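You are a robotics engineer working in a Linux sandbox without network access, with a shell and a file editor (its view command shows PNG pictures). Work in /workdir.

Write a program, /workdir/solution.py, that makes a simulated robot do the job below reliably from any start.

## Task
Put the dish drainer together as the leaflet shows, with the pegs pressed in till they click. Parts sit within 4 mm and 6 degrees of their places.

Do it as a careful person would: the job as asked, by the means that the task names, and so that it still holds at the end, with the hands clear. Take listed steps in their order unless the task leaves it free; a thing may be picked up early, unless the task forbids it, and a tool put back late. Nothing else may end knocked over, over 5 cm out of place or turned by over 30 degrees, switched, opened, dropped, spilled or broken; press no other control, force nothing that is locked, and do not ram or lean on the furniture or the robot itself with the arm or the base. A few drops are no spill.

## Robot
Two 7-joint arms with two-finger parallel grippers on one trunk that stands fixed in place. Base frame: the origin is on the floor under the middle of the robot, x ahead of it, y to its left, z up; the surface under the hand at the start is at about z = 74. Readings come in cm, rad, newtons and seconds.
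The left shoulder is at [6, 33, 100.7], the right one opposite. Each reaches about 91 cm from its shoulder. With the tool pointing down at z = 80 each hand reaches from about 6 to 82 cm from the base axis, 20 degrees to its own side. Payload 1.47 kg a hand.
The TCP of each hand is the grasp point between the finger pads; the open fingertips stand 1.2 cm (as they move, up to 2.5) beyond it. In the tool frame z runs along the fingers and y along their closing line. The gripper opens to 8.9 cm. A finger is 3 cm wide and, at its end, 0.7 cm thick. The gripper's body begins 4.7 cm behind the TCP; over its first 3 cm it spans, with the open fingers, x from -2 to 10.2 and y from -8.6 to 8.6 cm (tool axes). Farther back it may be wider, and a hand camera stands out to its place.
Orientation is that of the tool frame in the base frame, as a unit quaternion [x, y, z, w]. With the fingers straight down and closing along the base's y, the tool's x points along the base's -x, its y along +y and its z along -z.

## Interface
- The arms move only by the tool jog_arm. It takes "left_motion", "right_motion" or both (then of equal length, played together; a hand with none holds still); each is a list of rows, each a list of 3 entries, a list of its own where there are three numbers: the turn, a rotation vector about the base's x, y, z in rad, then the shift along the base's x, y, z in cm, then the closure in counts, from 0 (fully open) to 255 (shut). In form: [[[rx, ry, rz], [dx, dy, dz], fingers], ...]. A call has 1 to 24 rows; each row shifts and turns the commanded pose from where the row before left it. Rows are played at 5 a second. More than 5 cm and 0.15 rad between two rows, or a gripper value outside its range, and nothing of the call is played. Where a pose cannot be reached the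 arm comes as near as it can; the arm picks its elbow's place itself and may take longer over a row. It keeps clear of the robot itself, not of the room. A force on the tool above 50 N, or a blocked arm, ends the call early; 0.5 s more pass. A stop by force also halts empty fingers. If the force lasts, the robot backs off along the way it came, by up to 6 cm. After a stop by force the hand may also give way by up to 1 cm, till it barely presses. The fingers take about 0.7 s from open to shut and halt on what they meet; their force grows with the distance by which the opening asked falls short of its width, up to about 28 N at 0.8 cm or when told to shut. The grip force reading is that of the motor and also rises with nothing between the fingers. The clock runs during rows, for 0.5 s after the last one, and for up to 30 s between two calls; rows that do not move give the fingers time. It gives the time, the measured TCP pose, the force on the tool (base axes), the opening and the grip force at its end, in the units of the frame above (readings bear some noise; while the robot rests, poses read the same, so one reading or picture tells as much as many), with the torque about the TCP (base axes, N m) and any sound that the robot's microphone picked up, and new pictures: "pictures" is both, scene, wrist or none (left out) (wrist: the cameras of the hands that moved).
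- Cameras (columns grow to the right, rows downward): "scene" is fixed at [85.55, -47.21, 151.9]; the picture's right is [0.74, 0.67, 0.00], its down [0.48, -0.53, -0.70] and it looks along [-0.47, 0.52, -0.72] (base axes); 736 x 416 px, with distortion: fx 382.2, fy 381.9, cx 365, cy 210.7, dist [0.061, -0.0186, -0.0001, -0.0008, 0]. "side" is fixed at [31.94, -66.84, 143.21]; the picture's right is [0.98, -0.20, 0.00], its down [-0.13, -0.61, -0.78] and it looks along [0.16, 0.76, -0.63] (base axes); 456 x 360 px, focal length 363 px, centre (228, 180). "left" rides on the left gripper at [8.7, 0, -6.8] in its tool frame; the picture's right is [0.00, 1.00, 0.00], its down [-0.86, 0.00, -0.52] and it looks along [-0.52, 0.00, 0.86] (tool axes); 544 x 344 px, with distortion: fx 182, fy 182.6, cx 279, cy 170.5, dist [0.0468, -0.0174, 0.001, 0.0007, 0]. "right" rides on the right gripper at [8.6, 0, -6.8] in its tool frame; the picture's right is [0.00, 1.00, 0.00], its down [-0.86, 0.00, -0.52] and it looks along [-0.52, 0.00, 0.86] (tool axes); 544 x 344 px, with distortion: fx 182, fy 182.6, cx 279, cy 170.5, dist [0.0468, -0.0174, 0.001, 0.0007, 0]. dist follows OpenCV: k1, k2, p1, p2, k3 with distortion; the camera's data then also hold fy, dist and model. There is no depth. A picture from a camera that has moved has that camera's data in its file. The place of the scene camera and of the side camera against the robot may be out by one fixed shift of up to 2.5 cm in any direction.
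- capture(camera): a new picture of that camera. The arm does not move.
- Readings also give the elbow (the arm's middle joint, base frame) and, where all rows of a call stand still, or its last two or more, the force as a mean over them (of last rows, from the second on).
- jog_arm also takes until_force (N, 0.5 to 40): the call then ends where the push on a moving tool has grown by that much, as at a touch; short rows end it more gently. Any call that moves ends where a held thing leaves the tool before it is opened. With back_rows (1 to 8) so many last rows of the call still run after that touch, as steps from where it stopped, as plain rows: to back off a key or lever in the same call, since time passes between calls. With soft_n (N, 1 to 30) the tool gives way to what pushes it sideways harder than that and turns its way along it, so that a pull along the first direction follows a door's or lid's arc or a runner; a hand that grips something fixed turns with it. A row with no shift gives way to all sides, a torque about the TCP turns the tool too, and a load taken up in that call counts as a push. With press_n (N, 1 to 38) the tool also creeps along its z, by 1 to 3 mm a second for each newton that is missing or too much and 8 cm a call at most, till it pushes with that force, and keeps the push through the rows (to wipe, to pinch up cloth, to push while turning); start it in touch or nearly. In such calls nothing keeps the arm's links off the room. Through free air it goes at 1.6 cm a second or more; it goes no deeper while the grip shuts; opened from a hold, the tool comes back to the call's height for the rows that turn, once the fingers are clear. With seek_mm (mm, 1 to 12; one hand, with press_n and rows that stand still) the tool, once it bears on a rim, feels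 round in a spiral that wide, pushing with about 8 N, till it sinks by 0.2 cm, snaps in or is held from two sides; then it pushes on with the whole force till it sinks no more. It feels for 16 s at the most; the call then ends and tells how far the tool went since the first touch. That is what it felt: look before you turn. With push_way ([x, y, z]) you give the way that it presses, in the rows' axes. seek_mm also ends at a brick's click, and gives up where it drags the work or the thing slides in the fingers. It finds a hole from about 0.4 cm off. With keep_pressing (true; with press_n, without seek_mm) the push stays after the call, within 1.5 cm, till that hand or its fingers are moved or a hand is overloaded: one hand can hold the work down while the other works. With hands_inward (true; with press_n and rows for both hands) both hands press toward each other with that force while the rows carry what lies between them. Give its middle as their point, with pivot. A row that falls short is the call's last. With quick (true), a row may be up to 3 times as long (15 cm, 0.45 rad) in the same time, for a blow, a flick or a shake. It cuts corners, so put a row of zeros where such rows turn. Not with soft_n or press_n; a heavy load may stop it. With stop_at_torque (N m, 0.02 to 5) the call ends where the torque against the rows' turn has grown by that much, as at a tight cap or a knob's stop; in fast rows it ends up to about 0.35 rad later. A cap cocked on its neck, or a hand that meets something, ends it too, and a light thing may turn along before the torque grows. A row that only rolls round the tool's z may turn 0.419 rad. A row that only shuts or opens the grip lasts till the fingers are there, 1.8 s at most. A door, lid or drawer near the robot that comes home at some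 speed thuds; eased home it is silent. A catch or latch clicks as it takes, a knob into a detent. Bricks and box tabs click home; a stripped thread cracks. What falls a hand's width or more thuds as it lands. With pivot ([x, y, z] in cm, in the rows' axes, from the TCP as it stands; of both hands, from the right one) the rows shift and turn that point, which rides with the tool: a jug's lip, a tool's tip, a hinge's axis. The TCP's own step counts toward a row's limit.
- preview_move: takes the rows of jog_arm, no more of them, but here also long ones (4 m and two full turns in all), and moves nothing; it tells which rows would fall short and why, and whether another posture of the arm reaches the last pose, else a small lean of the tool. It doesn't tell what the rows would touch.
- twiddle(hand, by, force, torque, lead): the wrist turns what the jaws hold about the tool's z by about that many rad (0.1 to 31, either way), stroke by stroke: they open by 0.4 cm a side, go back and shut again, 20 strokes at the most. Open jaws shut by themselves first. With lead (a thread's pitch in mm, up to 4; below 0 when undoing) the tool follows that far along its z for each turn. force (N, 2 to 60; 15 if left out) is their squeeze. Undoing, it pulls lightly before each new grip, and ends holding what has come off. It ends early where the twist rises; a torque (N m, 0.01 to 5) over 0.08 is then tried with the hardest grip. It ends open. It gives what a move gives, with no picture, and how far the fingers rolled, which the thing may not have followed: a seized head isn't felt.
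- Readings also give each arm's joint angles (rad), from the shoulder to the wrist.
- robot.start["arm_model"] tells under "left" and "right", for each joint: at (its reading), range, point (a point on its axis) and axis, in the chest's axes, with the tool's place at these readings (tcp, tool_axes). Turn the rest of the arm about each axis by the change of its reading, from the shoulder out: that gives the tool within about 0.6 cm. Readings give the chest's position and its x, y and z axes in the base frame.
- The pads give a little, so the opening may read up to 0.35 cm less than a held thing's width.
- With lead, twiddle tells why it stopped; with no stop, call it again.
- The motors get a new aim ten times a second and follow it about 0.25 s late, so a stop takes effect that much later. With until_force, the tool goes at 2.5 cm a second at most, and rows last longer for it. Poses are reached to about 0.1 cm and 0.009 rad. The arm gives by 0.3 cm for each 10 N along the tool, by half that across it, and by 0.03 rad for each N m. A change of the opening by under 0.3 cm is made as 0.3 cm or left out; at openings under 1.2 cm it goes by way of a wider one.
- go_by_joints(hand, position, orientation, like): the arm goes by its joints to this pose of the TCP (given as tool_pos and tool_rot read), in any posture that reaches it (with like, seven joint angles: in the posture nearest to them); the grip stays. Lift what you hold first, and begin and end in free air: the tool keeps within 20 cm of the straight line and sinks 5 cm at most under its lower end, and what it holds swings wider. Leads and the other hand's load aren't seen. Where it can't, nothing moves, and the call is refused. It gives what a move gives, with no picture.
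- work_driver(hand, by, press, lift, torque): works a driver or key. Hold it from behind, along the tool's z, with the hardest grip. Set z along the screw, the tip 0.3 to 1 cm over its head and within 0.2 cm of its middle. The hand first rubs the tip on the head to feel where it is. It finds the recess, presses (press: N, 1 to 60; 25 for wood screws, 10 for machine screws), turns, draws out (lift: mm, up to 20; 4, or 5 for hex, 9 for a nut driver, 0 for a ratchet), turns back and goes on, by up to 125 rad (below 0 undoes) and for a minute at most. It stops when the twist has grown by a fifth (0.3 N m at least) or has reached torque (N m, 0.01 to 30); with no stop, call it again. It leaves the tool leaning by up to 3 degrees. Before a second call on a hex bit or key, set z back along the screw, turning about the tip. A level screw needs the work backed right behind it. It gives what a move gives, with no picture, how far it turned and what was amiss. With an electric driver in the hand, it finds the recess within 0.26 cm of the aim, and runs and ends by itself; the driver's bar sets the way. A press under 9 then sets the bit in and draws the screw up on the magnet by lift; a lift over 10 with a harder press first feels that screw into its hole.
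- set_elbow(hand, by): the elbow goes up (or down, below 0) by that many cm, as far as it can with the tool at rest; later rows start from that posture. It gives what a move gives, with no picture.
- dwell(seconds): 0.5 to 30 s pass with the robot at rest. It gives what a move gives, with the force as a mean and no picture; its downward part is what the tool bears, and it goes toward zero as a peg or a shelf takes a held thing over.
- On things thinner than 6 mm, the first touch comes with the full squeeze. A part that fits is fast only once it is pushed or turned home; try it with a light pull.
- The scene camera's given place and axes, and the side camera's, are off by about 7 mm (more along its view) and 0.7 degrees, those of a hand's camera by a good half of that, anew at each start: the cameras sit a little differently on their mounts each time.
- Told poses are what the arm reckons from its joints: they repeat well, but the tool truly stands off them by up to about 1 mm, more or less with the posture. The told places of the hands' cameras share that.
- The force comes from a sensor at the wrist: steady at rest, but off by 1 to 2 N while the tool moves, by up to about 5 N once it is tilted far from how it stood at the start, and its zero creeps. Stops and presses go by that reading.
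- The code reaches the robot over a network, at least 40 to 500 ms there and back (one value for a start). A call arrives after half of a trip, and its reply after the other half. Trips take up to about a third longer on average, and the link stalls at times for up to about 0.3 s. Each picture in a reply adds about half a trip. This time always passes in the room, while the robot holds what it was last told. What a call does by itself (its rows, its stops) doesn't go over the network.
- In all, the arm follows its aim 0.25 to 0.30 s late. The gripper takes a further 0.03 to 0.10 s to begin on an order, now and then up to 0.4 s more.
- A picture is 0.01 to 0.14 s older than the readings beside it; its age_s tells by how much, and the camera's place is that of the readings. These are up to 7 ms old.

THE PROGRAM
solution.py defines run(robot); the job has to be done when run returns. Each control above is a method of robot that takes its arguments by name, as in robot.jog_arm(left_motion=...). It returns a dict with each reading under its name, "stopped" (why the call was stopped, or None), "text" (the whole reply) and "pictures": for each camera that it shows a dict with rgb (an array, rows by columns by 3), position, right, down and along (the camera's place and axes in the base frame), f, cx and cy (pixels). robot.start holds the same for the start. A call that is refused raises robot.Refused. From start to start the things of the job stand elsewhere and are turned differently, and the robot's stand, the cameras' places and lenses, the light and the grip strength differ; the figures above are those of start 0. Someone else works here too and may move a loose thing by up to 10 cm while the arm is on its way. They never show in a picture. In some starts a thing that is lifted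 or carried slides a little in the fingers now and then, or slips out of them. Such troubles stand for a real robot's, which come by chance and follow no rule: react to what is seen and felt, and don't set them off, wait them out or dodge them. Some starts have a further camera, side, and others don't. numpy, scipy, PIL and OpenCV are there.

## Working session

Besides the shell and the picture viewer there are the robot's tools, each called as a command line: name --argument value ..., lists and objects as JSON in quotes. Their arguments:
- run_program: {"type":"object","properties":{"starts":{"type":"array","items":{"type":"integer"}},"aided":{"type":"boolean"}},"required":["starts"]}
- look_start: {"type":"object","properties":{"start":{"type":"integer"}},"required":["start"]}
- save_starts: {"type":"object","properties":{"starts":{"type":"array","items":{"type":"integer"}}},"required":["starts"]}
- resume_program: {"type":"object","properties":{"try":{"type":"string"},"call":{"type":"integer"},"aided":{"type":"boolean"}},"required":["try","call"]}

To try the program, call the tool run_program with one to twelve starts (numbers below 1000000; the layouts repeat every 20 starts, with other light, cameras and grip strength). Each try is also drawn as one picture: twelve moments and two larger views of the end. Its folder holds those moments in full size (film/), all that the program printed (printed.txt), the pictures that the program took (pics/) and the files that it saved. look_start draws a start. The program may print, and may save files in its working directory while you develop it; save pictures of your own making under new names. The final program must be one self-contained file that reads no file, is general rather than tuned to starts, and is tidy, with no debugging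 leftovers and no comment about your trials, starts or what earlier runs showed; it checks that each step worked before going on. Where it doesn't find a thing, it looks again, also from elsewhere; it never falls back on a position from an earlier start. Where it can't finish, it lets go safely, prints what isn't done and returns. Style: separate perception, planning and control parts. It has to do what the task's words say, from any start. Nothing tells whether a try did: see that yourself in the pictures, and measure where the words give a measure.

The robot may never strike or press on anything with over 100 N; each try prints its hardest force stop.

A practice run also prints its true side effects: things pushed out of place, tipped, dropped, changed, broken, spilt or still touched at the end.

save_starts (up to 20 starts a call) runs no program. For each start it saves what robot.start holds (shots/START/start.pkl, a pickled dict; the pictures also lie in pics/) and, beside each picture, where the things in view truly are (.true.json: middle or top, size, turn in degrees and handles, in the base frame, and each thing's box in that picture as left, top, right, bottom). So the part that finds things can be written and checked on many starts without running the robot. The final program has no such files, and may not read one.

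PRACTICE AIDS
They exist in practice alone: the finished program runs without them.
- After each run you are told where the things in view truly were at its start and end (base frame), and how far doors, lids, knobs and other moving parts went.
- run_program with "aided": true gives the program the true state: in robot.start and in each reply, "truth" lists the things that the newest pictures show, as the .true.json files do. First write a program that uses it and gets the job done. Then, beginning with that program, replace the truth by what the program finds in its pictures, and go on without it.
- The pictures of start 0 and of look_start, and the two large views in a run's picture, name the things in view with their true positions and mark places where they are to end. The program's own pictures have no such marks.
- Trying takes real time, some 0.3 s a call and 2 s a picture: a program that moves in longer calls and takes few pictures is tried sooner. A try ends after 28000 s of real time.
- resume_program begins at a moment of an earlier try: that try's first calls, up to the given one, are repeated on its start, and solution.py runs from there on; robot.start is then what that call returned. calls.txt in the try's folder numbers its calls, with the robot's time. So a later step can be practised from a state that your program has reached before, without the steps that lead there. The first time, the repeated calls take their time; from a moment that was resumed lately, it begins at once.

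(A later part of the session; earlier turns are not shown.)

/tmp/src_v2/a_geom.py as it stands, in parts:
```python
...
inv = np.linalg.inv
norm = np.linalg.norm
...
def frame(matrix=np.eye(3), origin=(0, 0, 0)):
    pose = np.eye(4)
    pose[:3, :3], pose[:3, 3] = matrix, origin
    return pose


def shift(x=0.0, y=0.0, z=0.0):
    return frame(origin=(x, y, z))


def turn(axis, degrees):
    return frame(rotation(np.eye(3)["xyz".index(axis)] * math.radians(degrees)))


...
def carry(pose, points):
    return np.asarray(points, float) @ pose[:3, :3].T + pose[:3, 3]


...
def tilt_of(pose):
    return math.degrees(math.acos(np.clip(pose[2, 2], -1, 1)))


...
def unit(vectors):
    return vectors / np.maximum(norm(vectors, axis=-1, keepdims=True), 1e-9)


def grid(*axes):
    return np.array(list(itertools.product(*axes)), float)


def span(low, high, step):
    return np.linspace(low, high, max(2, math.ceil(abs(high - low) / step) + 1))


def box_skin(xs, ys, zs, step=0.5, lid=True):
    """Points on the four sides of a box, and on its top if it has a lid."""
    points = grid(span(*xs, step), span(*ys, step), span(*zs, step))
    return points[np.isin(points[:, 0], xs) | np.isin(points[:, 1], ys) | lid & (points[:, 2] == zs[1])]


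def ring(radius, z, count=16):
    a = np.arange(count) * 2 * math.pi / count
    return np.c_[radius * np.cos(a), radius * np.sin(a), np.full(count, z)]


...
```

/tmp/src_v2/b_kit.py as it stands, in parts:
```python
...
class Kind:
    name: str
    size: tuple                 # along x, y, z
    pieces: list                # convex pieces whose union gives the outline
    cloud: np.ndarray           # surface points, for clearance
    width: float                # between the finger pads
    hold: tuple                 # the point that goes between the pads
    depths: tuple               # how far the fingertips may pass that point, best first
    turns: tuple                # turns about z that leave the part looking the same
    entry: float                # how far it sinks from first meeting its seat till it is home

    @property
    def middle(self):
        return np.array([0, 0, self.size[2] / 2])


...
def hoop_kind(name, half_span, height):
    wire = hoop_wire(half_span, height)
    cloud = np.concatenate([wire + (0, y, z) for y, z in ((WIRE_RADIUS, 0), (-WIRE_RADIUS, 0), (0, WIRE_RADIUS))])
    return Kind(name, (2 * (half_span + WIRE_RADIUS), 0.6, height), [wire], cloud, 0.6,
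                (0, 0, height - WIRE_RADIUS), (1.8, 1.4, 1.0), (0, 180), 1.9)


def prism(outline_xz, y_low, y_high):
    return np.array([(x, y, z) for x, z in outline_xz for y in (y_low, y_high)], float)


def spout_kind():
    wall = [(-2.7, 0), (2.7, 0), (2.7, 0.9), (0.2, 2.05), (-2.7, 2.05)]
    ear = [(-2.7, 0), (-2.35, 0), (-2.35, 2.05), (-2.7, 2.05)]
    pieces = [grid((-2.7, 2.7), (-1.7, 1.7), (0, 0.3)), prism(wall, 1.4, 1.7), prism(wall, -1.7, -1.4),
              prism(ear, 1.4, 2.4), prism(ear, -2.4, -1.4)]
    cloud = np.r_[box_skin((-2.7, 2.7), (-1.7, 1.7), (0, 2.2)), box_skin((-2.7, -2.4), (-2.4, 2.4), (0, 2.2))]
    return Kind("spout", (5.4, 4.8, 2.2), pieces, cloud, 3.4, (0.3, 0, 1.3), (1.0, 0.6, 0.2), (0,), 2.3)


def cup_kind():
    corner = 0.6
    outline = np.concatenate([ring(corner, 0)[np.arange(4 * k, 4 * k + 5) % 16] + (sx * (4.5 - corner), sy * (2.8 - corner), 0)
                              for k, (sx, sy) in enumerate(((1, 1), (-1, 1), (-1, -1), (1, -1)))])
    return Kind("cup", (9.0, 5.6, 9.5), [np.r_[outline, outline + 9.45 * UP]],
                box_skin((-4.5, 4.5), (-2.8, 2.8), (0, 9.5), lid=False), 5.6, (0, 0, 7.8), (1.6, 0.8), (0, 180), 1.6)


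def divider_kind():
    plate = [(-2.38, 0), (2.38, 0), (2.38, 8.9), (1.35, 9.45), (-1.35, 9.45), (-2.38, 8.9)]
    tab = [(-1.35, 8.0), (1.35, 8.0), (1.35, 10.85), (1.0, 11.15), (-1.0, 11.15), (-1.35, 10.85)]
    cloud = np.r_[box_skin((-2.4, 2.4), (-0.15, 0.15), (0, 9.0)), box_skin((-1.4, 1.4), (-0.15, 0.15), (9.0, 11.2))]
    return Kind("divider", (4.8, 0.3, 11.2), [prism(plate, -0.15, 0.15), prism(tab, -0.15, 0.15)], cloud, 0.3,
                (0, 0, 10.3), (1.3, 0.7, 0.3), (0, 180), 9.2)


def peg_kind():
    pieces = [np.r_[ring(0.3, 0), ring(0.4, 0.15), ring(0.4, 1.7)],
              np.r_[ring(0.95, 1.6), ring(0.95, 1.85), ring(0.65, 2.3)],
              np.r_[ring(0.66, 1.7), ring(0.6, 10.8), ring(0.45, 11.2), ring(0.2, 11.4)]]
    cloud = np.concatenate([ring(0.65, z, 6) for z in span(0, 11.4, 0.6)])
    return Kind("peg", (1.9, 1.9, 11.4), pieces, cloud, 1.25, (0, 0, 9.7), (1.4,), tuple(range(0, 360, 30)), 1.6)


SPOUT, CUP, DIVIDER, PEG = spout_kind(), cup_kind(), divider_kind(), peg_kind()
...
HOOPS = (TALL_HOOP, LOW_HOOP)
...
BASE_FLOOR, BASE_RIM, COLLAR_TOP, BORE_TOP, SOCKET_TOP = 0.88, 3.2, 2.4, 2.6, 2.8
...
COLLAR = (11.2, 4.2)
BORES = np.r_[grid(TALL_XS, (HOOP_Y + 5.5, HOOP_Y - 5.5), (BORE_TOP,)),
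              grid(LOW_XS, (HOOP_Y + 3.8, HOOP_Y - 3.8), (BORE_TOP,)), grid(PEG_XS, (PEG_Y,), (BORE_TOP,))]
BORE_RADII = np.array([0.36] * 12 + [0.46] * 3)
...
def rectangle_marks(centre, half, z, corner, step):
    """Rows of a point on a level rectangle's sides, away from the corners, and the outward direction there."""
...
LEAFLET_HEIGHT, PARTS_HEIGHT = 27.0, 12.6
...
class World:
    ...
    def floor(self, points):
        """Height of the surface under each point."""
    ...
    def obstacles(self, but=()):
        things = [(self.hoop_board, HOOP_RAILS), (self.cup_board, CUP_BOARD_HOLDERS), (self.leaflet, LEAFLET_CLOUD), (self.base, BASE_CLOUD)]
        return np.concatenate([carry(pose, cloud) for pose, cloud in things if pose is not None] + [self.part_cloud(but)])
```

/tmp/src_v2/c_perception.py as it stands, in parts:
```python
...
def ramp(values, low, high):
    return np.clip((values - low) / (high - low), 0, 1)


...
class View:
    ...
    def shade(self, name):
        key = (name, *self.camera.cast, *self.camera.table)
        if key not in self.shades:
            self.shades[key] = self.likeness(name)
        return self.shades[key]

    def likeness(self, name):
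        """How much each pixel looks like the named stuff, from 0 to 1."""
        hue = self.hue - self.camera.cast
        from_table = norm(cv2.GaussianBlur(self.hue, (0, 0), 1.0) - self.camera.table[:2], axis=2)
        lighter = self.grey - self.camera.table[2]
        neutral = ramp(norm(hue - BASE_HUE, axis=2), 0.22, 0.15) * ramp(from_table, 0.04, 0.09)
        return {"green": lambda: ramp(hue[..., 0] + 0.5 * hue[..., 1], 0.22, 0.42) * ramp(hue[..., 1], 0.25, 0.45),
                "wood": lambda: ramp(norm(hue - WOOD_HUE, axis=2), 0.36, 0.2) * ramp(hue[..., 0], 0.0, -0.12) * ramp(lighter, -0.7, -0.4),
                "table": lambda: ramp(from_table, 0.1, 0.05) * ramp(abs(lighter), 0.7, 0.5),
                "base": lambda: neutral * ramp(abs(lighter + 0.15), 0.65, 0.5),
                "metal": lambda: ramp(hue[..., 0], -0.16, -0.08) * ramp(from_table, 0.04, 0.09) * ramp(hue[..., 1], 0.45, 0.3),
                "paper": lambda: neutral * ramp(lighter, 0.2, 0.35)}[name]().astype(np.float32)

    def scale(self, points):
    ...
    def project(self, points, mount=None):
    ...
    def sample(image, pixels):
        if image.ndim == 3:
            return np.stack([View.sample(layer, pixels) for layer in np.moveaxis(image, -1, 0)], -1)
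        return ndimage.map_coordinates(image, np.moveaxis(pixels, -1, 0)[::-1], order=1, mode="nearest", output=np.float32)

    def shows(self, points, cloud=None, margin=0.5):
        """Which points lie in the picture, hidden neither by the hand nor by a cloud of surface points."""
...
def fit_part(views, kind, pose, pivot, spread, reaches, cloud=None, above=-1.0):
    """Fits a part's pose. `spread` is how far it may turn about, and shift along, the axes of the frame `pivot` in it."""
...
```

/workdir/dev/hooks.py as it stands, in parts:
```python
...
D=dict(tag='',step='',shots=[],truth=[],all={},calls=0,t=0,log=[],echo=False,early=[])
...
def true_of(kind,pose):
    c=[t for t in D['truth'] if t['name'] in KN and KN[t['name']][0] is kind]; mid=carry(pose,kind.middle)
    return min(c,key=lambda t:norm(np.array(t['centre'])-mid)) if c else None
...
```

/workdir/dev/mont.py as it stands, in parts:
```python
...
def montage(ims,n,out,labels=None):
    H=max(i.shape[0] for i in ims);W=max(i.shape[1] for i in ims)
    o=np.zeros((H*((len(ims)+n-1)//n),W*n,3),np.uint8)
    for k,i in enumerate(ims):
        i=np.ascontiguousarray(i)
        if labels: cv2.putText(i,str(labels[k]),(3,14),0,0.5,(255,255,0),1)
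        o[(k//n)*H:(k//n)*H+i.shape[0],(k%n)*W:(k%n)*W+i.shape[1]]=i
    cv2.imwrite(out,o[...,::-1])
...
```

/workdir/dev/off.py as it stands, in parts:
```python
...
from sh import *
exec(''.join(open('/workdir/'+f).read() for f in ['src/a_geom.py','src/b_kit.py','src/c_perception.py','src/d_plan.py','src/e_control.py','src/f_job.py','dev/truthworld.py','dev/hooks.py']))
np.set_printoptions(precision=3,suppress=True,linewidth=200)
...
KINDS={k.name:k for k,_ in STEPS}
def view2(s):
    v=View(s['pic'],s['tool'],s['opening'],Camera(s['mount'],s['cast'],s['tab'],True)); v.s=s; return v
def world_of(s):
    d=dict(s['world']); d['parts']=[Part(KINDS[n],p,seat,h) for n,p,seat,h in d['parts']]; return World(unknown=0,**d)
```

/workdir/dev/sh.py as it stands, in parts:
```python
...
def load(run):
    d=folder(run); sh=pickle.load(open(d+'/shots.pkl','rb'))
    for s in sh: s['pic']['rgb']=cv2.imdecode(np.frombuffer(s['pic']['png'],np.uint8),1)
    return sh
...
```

View /tmp/a.png

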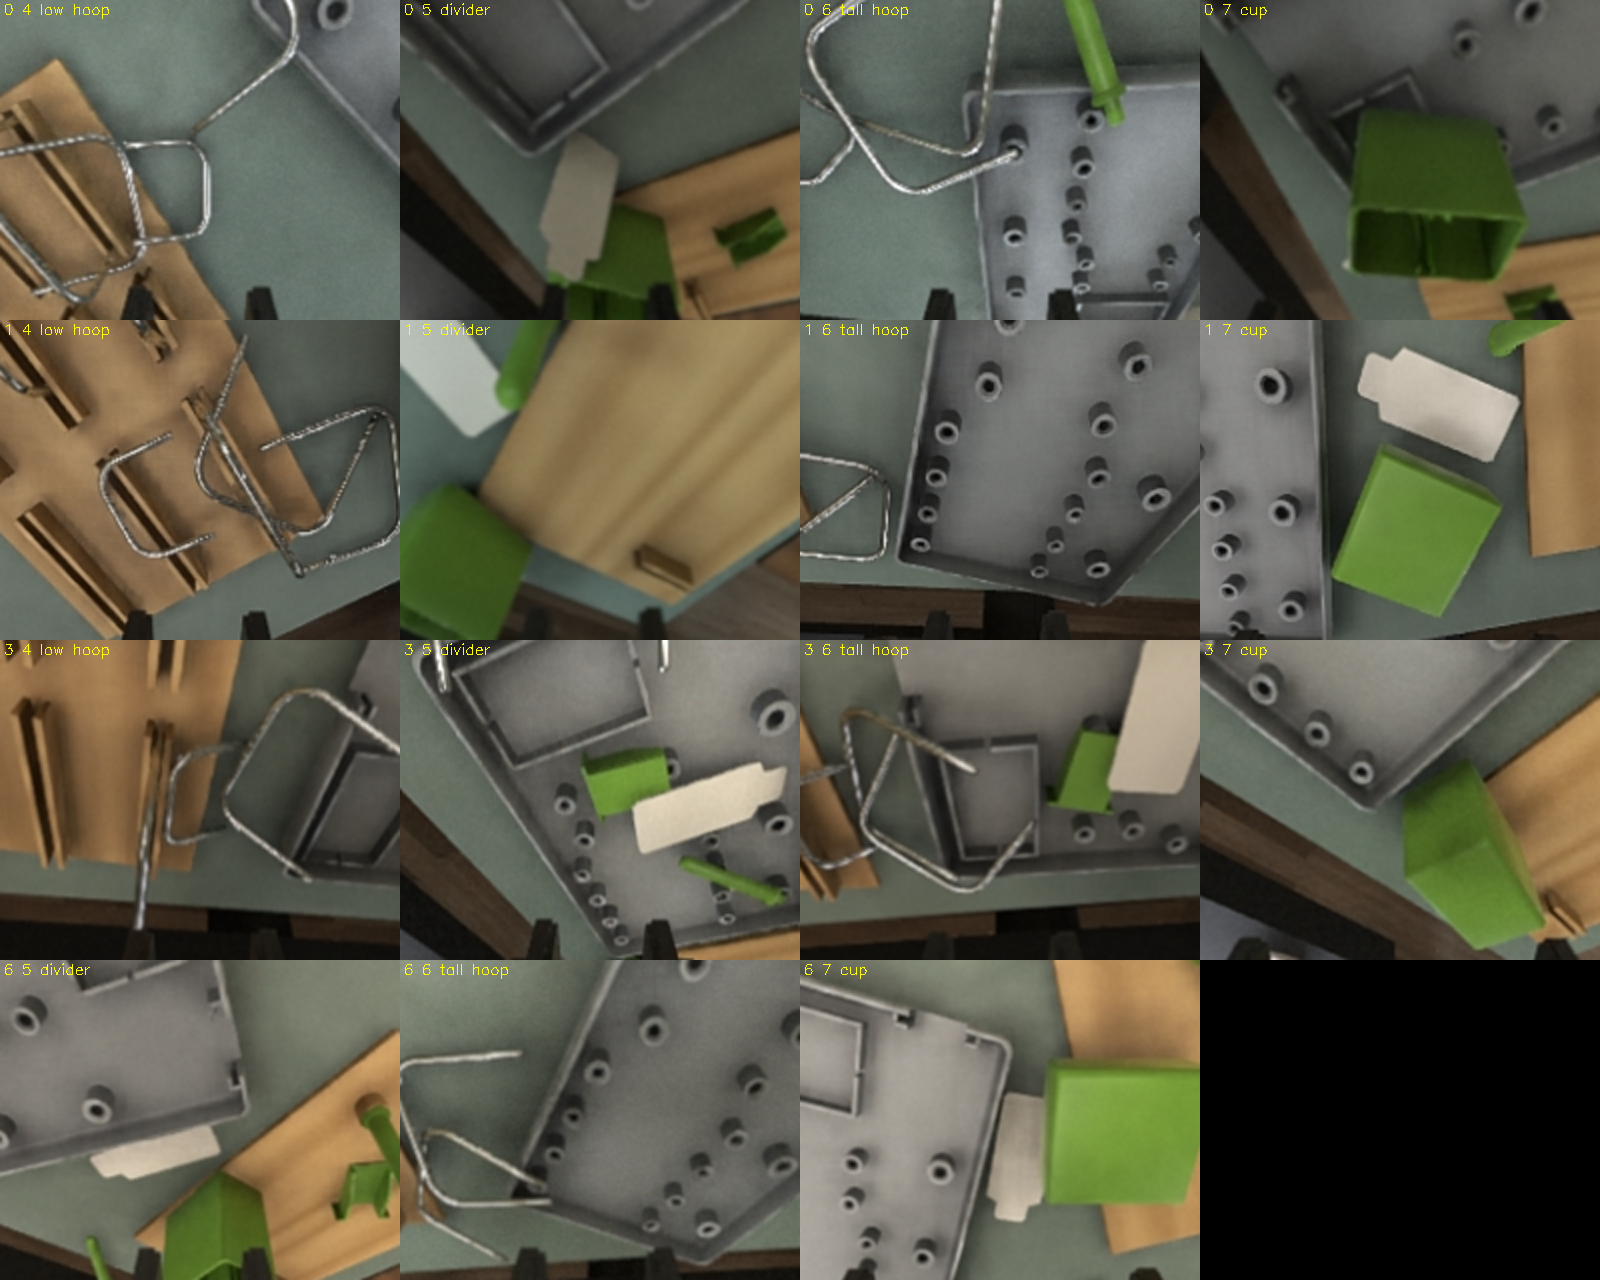

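```bash
cd /workdir/dev; cat > w1.py <<'E'
from off import *
def maps(v):
    rgb=v.s['pic']['rgb'].astype(np.float32)
    white=np.log(cv2.GaussianBlur(rgb.min(axis=2),(0,0),0.5)+15)
    k=cv2.getStructuringElement(cv2.MORPH_ELLIPSE,(7,7))
    top=cv2.morphologyEx(white,cv2.MORPH_TOPHAT,k)
    g=np.log(cv2.GaussianBlur(rgb.mean(axis=2),(0,0),0.5)+15)
    black=cv2.morphologyEx(g,cv2.MORPH_BLACKHAT,k)
    fine=abs(g-cv2.GaussianBlur(g,(0,0),1.2))
    return top*1.5, cv2.GaussianBlur(fine,(0,0),1.0)*8
ims=[]
for st,n,i in ((0,4,2),(3,6,2),(6,6,2),(1,4,0)):
    s=[s for s in load(f'12.{st}') if s['tag'].endswith(f'drop{n}')][i]; v=view2(s)
    ims+=[s['pic']['rgb']]+[np.dstack([np.clip(m*255,0,255).astype(np.uint8)]*3) for m in maps(v)]
montage(ims,3,'/tmp/a.png',['']*len(ims))
E
python3 w1.py
```

```text
(no output)
```

View /tmp/a.png

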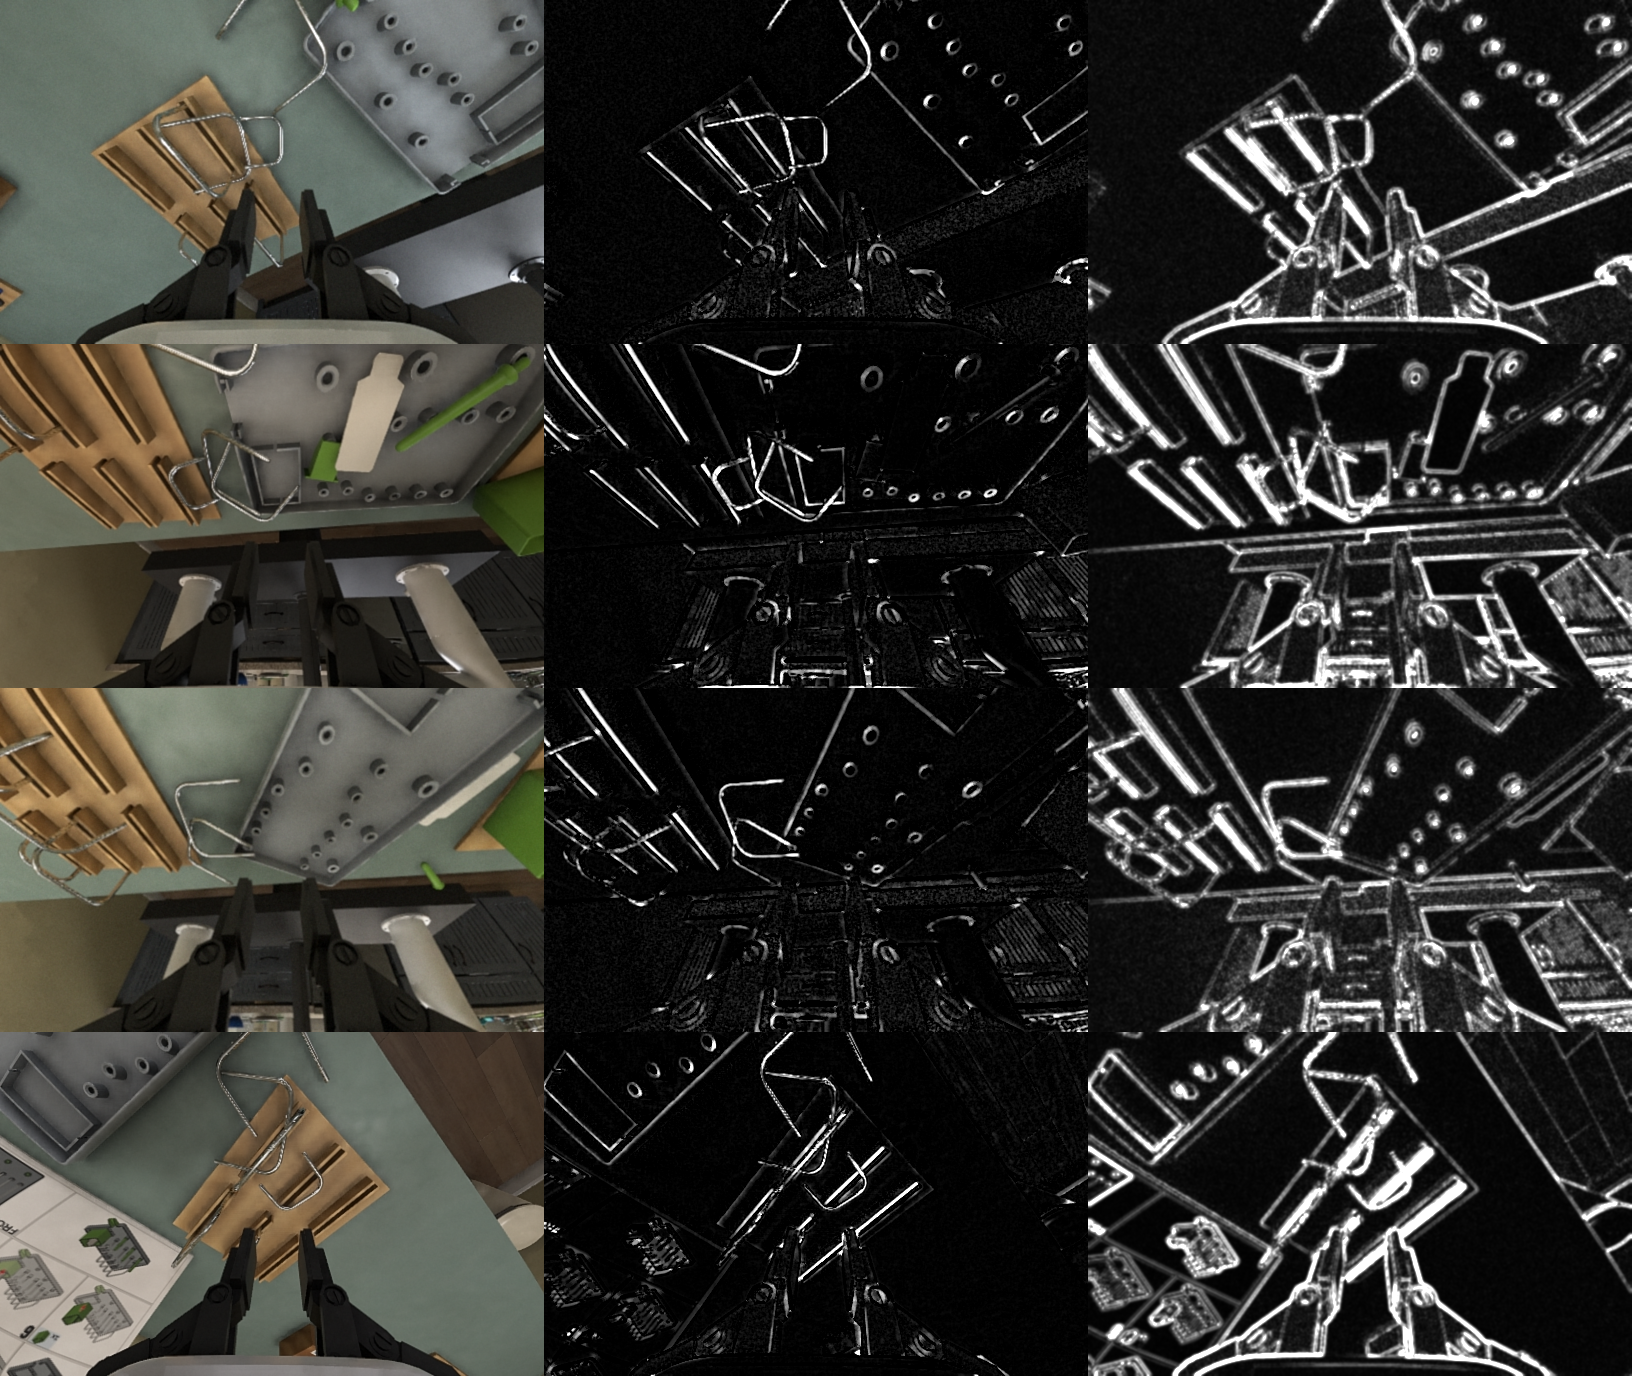

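```bash
cd /workdir; python3 - <<'E'
s=open('src/b_kit.py').read()
s=s.replace("""    cloud: np.ndarray           # surface points, for clearance
""","""    cloud: np.ndarray           # surface points, for clearance
    core: np.ndarray            # points inside its outline, for searching
    shade: str                  # what it looks like
""")
s=s.replace("[wire], cloud, 0.6,\n","[wire], cloud, wire, \"chrome\", 0.6,\n")
s=s.replace("""    return Kind("spout", (5.4, 4.8, 2.2), pieces, cloud, 3.4,""","""    core = grid(span(-2.4, 2.4, 0.6), span(-1.4, 1.4, 0.7), (0.3, 1.0, 1.7))
    core = np.r_[core[core[:, 2] < 2.0 - 0.46 * core[:, 0]], grid((-2.5,), (-2.1, 2.1), (0.3, 1.0, 1.7))]
    return Kind("spout", (5.4, 4.8, 2.2), pieces, cloud, core, "green", 3.4,""")
s=s.replace("""lid=False), 5.6, (0, 0, 7.8)""","""lid=False),
                box_skin((-4.1, 4.1), (-2.4, 2.4), (0.4, 9.1), 1.0), "green", 5.6, (0, 0, 7.8)""")
s=s.replace("""    return Kind("divider", (4.8, 0.3, 11.2), [prism(plate, -0.15, 0.15), prism(tab, -0.15, 0.15)], cloud, 0.3,""","""    core = np.r_[grid(span(-2.1, 2.1, 0.7), (0,), span(0.3, 8.7, 0.7)), grid(span(-1, 1, 0.7), (0,), (9.4, 10.1, 10.8))]
    return Kind("divider", (4.8, 0.3, 11.2), [prism(plate, -0.15, 0.15), prism(tab, -0.15, 0.15)], cloud, core, "cream", 0.3,""")
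s=s.replace("""    return Kind("peg", (1.9, 1.9, 11.4), pieces, cloud, 1.25,""","""    core = np.concatenate([grid((0,), (0,), span(0.2, 11.2, 0.5)), ring(0.7, 1.8, 4)] + [ring(0.35, z, 3) for z in span(2.5, 10.5, 1)])
    return Kind("peg", (1.9, 1.9, 11.4), pieces, cloud, core, "green", 1.25,""")
open('src/b_kit.py','w').write(s)
s=open('src/c_perception.py').read()
s=s.replace("""                "paper": lambda: neutral * ramp(lighter, 0.2, 0.35)}[name]().astype(np.float32)
""","""                "paper": lambda: neutral * ramp(lighter, 0.2, 0.35),
                "chrome": lambda: ramp(self.whiter(7), 0.08, 0.3) * ramp(hue[..., 0], -0.2, -0.12),
                "cream": lambda: ramp(self.whiter(61), 0.2, 0.4) * ramp(hue[..., 0], -0.2, -0.12)}[name]().astype(np.float32)

    def whiter(self, width):
        \"\"\"By how much things narrower than `width` pixels are whiter than what surrounds them.\"\"\"
        return cv2.morphologyEx(np.log(self.rgb.min(axis=2) + 15), cv2.MORPH_TOPHAT, cv2.getStructuringElement(cv2.MORPH_ELLIPSE, (width, width)))
""")
open('src/c_perception.py','w').write(s)
E
cat > dev/fall.py <<'E'
from scipy.spatial import cKDTree

def unexplained(view, world, shade):
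    """The view's pixels that show neither the hand nor something known that could be taken for the shade."""
    free = view.free.copy()
    known = [carry(part.pose, part.kind.cloud) for part in world.parts if part.kind not in HOOPS or shade == "chrome"]
    if shade == "chrome":
        known.append(carry(world.base, BASE_GLINTS))
    points = np.concatenate(known + [np.zeros((0, 3))])
    for (u, v), scale in zip(view.project(points), view.scale(points)):
        if abs(u) + abs(v) < 3000:
            cv2.circle(free, (round(u), round(v)), math.ceil(min(0.35 * scale, 12)), 0, -1)
    return free

BASE_GLINTS = np.concatenate([rectangle_marks((0, 0), (15.82, 10.28), BASE_RIM, 0.3, 0.3)[:, 0], rectangle_marks(COLLAR, (3.05, 4.75), COLLAR_TOP, 0, 0.3)[:, 0]]
                             + [ring(radius + 0.2, SOCKET_TOP - 0.1, 10) + (x, y, 0) for (x, y, _), radius in zip(BORES, BORE_RADII)])


class Volume:
    """From 0 to 1, how much some views agree on a shade in the space over a piece of the table; -1 under the surfaces."""
    STEP = 0.3

    def __init__(self, views, world, shade, centre, radius):
        self.low = np.r_[centre[:2] - radius, world.table - 0.6]
        shape = np.ceil(np.array([2 * radius, 2 * radius, PARTS_HEIGHT + 2]) / self.STEP).astype(int)
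        cells = (self.low + self.STEP * np.moveaxis(np.indices(shape), 0, -1)).reshape(-1, 3)
        votes, count = np.zeros(len(cells)), np.zeros(len(cells))
        for view in views:
            free = unexplained(view, world, shade)
            u, v = np.clip(np.rint(view.project(cells)), 0, np.array(free.shape[::-1]) - 1).astype(int).T
            votes += (view.shade(shade) * free)[v, u]
            count += free[v, u]
        self.values = (((votes + 0.3) / (count + 0.8)) ** 2).reshape(shape).astype(np.float32)
        self.cells = cells
        self.buried = (cells[:, 2] < world.floor(cells) - 0.2).reshape(shape)
        self.buried[[0, -1]] = self.buried[:, [0, -1]] = self.buried[:, :, -1] = True
        self.values[self.buried] = 0

    def scores(self, values, matrices, origins, points):
        places = (matrices @ points.T.astype(np.float32) + (origins - self.low).astype(np.float32)[:, :, None]) / self.STEP + 0.5
        i, j, k = (np.clip(places[:, axis].astype(np.int32), 0, size - 1) for axis, size in enumerate(values.shape))
        return values[i, j, k].mean(axis=1)

    def search(self, kind, count):
        """The poses in which the part best fills the shade, by random trial and improvement: (score, pose), best first."""
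        random = np.random.default_rng(0)
        core = kind.core - kind.middle
        around = grid(*(span(low - 1.2, high + 1.2, 0.4) for low, high in zip(core.min(axis=0), core.max(axis=0))))
        halo = around[abs(cKDTree(core).query(around)[0] - 1.05) < 0.15]
        halo = halo[~np.all(abs(halo) < np.array(kind.size) / 2, axis=1)] if kind is CUP else halo
        odds = self.values.ravel().astype(float) ** 4
        matrices = Rotation.random(120000, random).as_matrix().astype(np.float32)
        origins = self.cells[random.choice(len(odds), len(matrices), p=odds / odds.sum())] - np.einsum("nij,nj->ni", matrices, random.choice(core, len(matrices)))
        for blur, keep, probes in ((0.7, 2000, 24), (0.4, 300, 48), (0.15, 60, 160)):
            values = ndimage.gaussian_filter(self.values, blur / self.STEP)
            inner = np.where(self.buried, -1, values)
            inside, outside = (points[np.linspace(0, len(points) - 1, probes).astype(int)] for points in (core, halo))

            def worth(matrices, origins):
                return self.scores(inner, matrices, origins, inside) - self.scores(values, matrices, origins, outside)

            scores = worth(matrices, origins)
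            best = np.argsort(-scores)[:keep]
            matrices, origins, scores = matrices[best], origins[best], scores[best]
            for _ in range(60):
                size = blur * random.uniform(0.1, 1.2, (keep, 1))
                tried = (Rotation.from_rotvec(random.normal(size=(keep, 3)) * size / 4).as_matrix().astype(np.float32) @ matrices,
                         origins + random.normal(size=(keep, 3)) * size)
                new = worth(*tried)
                better = new > scores
                matrices[better], origins[better], scores[better] = tried[0][better], tried[1][better], new[better]
        found = []
        for k in np.argsort(-scores):
            pose = frame(Rotation.from_matrix(matrices[k]).as_matrix(), origins[k]) @ shift(*-kind.middle)
            if all(cKDTree(carry(other, kind.core)).query(carry(pose, kind.core))[0].max() > 0.8 for _, other in found):
                found.append((float(scores[k]), pose))
        return found[:count]
E
cat > dev/w2.py <<'E'
from off import *
exec(open('fall.py').read())
D['echo']=False
for st in map(int,sys.argv[1].split(',')):
    sh=load(f'12.{st}')
    for n in range(10):
        ss=[s for s in sh if s['tag'].endswith(f'drop{n}')]
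        if not ss: continue
        vs=[view2(s) for s in ss]; w=world_of(ss[0]); name,spot=ss[0]['drop']; kind=KINDS[name]; D['truth']=[t for s in ss for t in s['truth']]
        if len(sys.argv)>2 and not re.search(sys.argv[2],name): continue
        t0=time.time(); vol=Volume(vs,w,kind.shade,spot,20); t1=time.time(); found=vol.search(kind,3); t2=time.time()
        print(st,n,name,len(vs),f'{t1-t0:.1f} {t2-t1:.1f}')
        for sc,pose in found:
            fit=fit_part(vs,kind,pose,shift(*kind.middle),(0.1,0.1,0.1,0.5,0.5,0.5),(0.7,0.4,0.25),w.obstacles())
            t=true_of(kind,fit.pose); d=norm(np.array(t['centre'])-carry(fit.pose,kind.middle))
            print(f'    {sc:.2f} {fit.share:.2f} {fit.sought} err {d:.2f} tilt {tilt_of(fit.pose):.0f}/{t["tilt"]}')
E
cd dev; export OMP_NUM_THREADS=1; (python3 w2.py 0,1 > /tmp/o1 &  python3 w2.py 3,6 > /tmp/o2; wait); cat /tmp/o1 /tmp/o2 | paste - - - - | sed 's/  */ /g'
```

```text
0 0 tall hoop 6 0.8 0.5	 0.20 0.38 159 err 30.95 tilt 172/73	 0.19 0.31 180 err 30.08 tilt 154/73	 0.19 0.38 270 err 29.98 tilt 148/73
0 1 spout 6 0.6 0.4	 0.74 0.83 451 err 0.13 tilt 4/0	 0.73 0.71 469 err 0.72 tilt 170/0	 0.72 0.83 448 err 0.13 tilt 3/0
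0 2 tall hoop 6 0.6 0.4	 0.44 0.91 246 err 0.22 tilt 108/108	 0.38 0.91 246 err 0.22 tilt 108/108	 0.38 0.91 245 err 0.22 tilt 108/108
0 3 peg 6 0.6 0.4	 0.68 0.90 378 err 0.18 tilt 112/113	 0.66 0.91 378 err 0.17 tilt 112/113	0 4 low hoop 6 0.6 0.4
 0.36 0.96 233 err 0.25 tilt 105/104	 0.32 0.96 233 err 0.25 tilt 104/104	 0.30 0.68 234 err 0.29 tilt 79/104	0 5 divider 6 0.9 0.4
 0.52 0.96 351 err 0.06 tilt 19/19	 0.49 0.96 350 err 0.06 tilt 19/19	 0.47 0.96 351 err 0.06 tilt 19/19	0 6 tall hoop 6 0.6 0.5
 0.28 0.87 337 err 0.35 tilt 94/93	 0.23 0.54 320 err 0.47 tilt 82/93	 0.22 0.51 337 err 1.50 tilt 96/93	0 7 cup 6 0.5 0.5
 0.50 0.70 478 err 0.16 tilt 180/0	 0.49 0.44 478 err 0.41 tilt 92/0	 0.48 0.44 477 err 0.46 tilt 87/0	0 8 peg 6 0.5 0.4
 0.71 0.90 259 err 0.16 tilt 1/1	 0.62 0.80 259 err 0.20 tilt 113/113	 0.55 0.44 295 err 2.37 tilt 111/113	0 9 low hoop 6 0.5 0.4
 0.51 0.90 226 err 0.25 tilt 91/90	 0.44 0.92 226 err 0.24 tilt 91/90	 0.43 0.91 226 err 0.23 tilt 90/90	1 0 tall hoop 6 0.6 0.4
 0.23 0.92 297 err 0.10 tilt 73/73	 0.19 0.92 297 err 0.10 tilt 73/73	 0.18 0.57 292 err 1.30 tilt 79/73	1 1 spout 6 0.5 0.4
 0.76 0.75 477 err 0.92 tilt 171/0	 0.75 0.76 454 err 0.21 tilt 7/0	 0.73 0.55 490 err 0.76 tilt 175/0	1 2 tall hoop 6 0.6 0.4
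 0.31 0.98 271 err 0.13 tilt 97/97	 0.25 0.85 249 err 0.03 tilt 74/73	 0.24 0.98 271 err 0.13 tilt 97/97	1 3 peg 6 0.5 0.4
 0.74 0.91 256 err 0.16 tilt 0/0	 0.70 0.59 269 err 0.14 tilt 179/0	 0.40 0.21 304 err 9.83 tilt 133/0	1 4 low hoop 6 0.6 0.4
 0.38 0.90 217 err 0.09 tilt 89/90	 0.35 0.90 217 err 0.10 tilt 90/90	 0.29 0.90 217 err 0.09 tilt 89/90	1 5 divider 6 0.8 0.4
 0.76 0.96 410 err 0.15 tilt 91/90	 0.71 0.97 410 err 0.16 tilt 91/90	 0.66 0.97 410 err 0.16 tilt 91/90	1 6 tall hoop 6 0.6 0.5
 0.28 0.97 257 err 0.09 tilt 97/97	 0.18 0.71 210 err 1.14 tilt 97/97	 0.17 0.96 257 err 0.09 tilt 97/97	1 7 cup 6 0.5 0.4
 0.59 0.94 473 err 0.16 tilt 89/90	 0.59 0.94 473 err 0.19 tilt 91/90	 0.56 0.51 469 err 0.55 tilt 89/90	1 8 peg 6 0.5 0.4
 0.72 0.80 399 err 0.14 tilt 92/91	 0.69 0.70 410 err 0.35 tilt 87/91	 0.66 0.89 317 err 0.18 tilt 0/0	1 9 low hoop 6 0.5 0.4
 0.24 0.98 233 err 0.05 tilt 89/90	 0.21 0.56 110 err 9.67 tilt 70/90	 0.20 0.54 192 err 11.53 tilt 101/90	3 0 tall hoop 6 0.7 0.5
 0.15 0.92 294 err 0.15 tilt 78/77	 0.13 0.92 294 err 0.15 tilt 78/77	 0.12 0.93 294 err 0.15 tilt 78/77	3 1 spout 6 0.6 0.4
 0.77 0.85 480 err 0.23 tilt 177/180	 0.74 0.85 481 err 0.23 tilt 177/180	 0.74 0.85 480 err 0.23 tilt 177/180	3 2 tall hoop 6 0.6 0.5
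 0.23 0.86 338 err 0.15 tilt 113/114	 0.19 0.86 338 err 0.15 tilt 113/114	 0.19 0.62 338 err 1.17 tilt 98/114	3 3 peg 6 0.6 0.4
 0.68 0.85 431 err 0.10 tilt 89/88	 0.66 0.84 432 err 0.10 tilt 89/88	 0.66 0.68 434 err 0.07 tilt 90/88	3 4 low hoop 6 0.6 0.4
 0.31 0.89 213 err 0.06 tilt 56/57	 0.30 0.89 213 err 0.06 tilt 56/57	 0.28 0.89 213 err 0.07 tilt 56/57	3 5 divider 6 0.9 0.5
 0.53 0.51 490 err 12.24 tilt 94/105	 0.51 0.98 459 err 0.14 tilt 105/105	 0.51 0.68 436 err 13.06 tilt 92/105	3 6 tall hoop 6 0.6 0.4
 0.40 0.91 321 err 0.18 tilt 86/86	 0.31 0.91 320 err 0.17 tilt 86/86	 0.29 0.92 320 err 0.17 tilt 86/86	3 7 cup 6 0.5 0.4
 0.53 0.95 477 err 0.15 tilt 90/90	 0.52 0.95 477 err 0.16 tilt 90/90	 0.51 0.95 477 err 0.16 tilt 90/90	3 8 peg 6 0.5 0.4
 0.63 0.53 380 err 0.19 tilt 89/92	 0.60 0.51 392 err 1.35 tilt 86/92	 0.59 0.46 386 err 1.37 tilt 89/92	3 9 low hoop 6 0.5 0.4
 0.28 0.57 162 err 4.83 tilt 144/57	 0.27 0.57 189 err 5.81 tilt 91/57	 0.27 0.62 159 err 5.44 tilt 106/57	6 0 tall hoop 6 0.6 0.4
 0.15 0.85 269 err 0.15 tilt 41/41	 0.14 0.85 267 err 0.15 tilt 41/41	 0.14 0.43 272 err 1.09 tilt 58/41	6 1 spout 6 0.5 0.4
 0.74 0.85 422 err 0.18 tilt 1/0	 0.73 0.64 449 err 0.71 tilt 170/0	 0.71 0.62 412 err 0.15 tilt 1/0	6 2 tall hoop 6 0.6 0.4
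 0.29 0.93 314 err 0.07 tilt 101/101	 0.22 0.93 314 err 0.07 tilt 101/101	 0.20 0.59 314 err 1.26 tilt 96/101	6 3 peg 6 0.5 0.3
 0.73 0.85 317 err 0.20 tilt 90/90	 0.71 0.74 321 err 0.26 tilt 90/90	 0.68 0.65 335 err 1.29 tilt 86/90	6 5 divider 6 0.8 0.4
 0.70 0.99 362 err 0.11 tilt 90/90	 0.64 0.99 363 err 0.11 tilt 90/90	 0.64 0.99 363 err 0.11 tilt 90/90	6 6 tall hoop 6 0.5 0.4
 0.26 0.86 306 err 0.19 tilt 95/94	 0.22 0.87 282 err 0.13 tilt 108/108	 0.19 0.87 282 err 0.13 tilt 108/108	6 7 cup 6 0.5 0.4
 0.51 0.91 470 err 0.11 tilt 90/90	 0.51 0.91 470 err 0.09 tilt 90/90	 0.51 0.91 470 err 0.09 tilt 90/90	6 8 peg 6 0.5 0.4
 0.74 0.79 405 err 0.21 tilt 92/92	 0.46 0.31 398 err 10.82 tilt 91/0	 0.46 0.30 390 err 11.09 tilt 88/0	
```

```bash
cd /workdir/dev; export OMP_NUM_THREADS=1; cat > w3.py <<'E'
from off import *
exec(open('fall.py').read())
D['echo']=False
def mouth(views,pose,cloud):
    out=[]
    rim=rectangle_marks((0,0),(4.36,2.66),9.5,0.7,0.5)[:,0]; inner=rectangle_marks((0,0),(3.7,2.0),9.5,0.3,0.5)[:,0]
    for v in views:
        c=unit(carry(inv(pose),v.eye)-(0,0,9.5))[2]
        if c>0.15:
            a,b=(v.sample(v.grey,v.project(carry(pose,p)[v.shows(carry(pose,p),cloud)])) for p in (rim,inner))
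            if len(a)>10 and len(b)>10: out.append((round(c,2),round(float(np.mean(a)-np.mean(b)),2),round(float(np.mean(b)-v.camera.table[2]),2),round(float(np.std(b)),2)))
    return [tuple(map(float,o)) for o in out]
for st in (0,1,3,6):
    sh=load(f'12.{st}')
    for tagn in ('board','drop7','drop8'):
        ss=[s for s in sh if s['tag'].endswith(tagn) and s['hand']=='right']
        if not ss: continue
        last=[s for s in sh if s['tag'].endswith('drop7')][0]
        for s in ss: s['cast'],s['mount']=last['cast'],last['mount']
        vs=[view2(s) for s in ss]; w=world_of(last); D['truth']=[t for s in ss for t in s['truth']]
        c=[t for t in D['truth'] if t['name']=='cutlery cup']
        if not c: continue
        found=Volume(vs,w,'green',np.array(c[0]['centre']),15).search(CUP,4)
        fit=max((fit_part(vs,CUP,pose,shift(*CUP.middle),(0.1,0.1,0.1,0.5,0.5,0.5),(0.7,0.4,0.25),w.obstacles()) for _,pose in found),key=lambda f:f.share)
        print(st,tagn,round(fit.share,2),c[0]['tilt'])
        for p in (fit.pose,fit.pose@shift(z=9.5)@turn('x',180)): print('   ',round(tilt_of(p)),mouth(vs,p,w.obstacles()))
ims=[]
for st,n in ((0,0),(3,9)):
    ims+=[s['pic']['rgb'] for s in load(f'12.{st}') if s['tag'].endswith(f'drop{n}')][1:6:2]
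montage(ims,3,'/tmp/a.png',['']*6)
E
python3 w3.py
```

```text
0 board 0.77 0
    179 []
    1 [(0.8, 0.91, -1.04, 0.28), (0.61, 0.72, -1.02, 0.22), (0.71, 0.77, -0.98, 0.34), (0.8, 0.76, -0.99, 0.27), (0.94, 1.21, -1.24, 0.34)]
0 drop7 0.72 0
    180 []
    0 [(0.59, 0.79, -0.83, 0.64), (0.91, 0.77, -0.83, 0.35), (0.66, 0.73, -0.92, 0.24), (0.95, 0.95, -1.08, 0.41), (0.66, 0.9, -1.02, 0.45), (0.9, 0.84, -0.91, 0.41)]
0 drop8 0.81 0
    179 []
    1 [(0.75, 1.07, -1.24, 0.34), (0.42, 0.6, -0.76, 0.21), (0.63, 0.8, -1.0, 0.35), (0.6, 0.57, -0.77, 0.17), (0.78, 0.86, -0.91, 0.32), (0.97, 0.83, -0.97, 0.51)]
1 board 0.48 17
    88 [(0.27, -0.01, -0.53, 0.11), (0.35, -0.14, -0.56, 0.13)]
    92 []
1 drop8 0.52 90
    88 [(0.37, 0.09, -0.42, 0.17)]
    92 [(0.48, 0.05, -0.84, 0.17)]
3 board 0.83 0
    1 [(0.86, 1.18, -1.32, 0.31), (0.66, 1.01, -1.34, 0.33), (0.73, 0.68, -0.91, 0.32), (0.77, 0.72, -1.0, 0.3), (0.95, 0.84, -1.06, 0.32)]
    179 []
3 drop7 0.95 90
    90 []
    90 [(0.21, -0.02, -0.44, 0.15), (0.27, 0.06, -0.45, 0.15), (0.54, 0.08, -0.68, 0.22)]
3 drop8 0.95 90
    89 [(0.17, -0.06, -0.51, 0.21), (0.48, 0.09, -0.59, 0.24), (0.74, 0.1, -0.55, 0.19), (0.66, 0.18, -0.65, 0.26), (0.7, 0.18, -0.59, 0.25)]
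    91 []
6 board 0.85 0
    178 []
    2 [(0.87, 0.73, -1.14, 0.36), (0.71, 0.61, -1.22, 0.18), (0.84, 0.59, -1.17, 0.18), (0.9, 0.68, -1.11, 0.25), (1.0, 0.92, -1.25, 0.27)]
6 drop7 0.91 90
    90 []
    90 [(0.62, 0.15, -0.72, 0.16), (0.38, 0.11, -0.55, 0.11), (0.27, 0.03, -0.36, 0.09)]
6 drop8 0.96 90
    90 [(0.23, 0.28, -0.77, 0.22), (0.44, 0.56, -1.13, 0.31)]
    90 []
```

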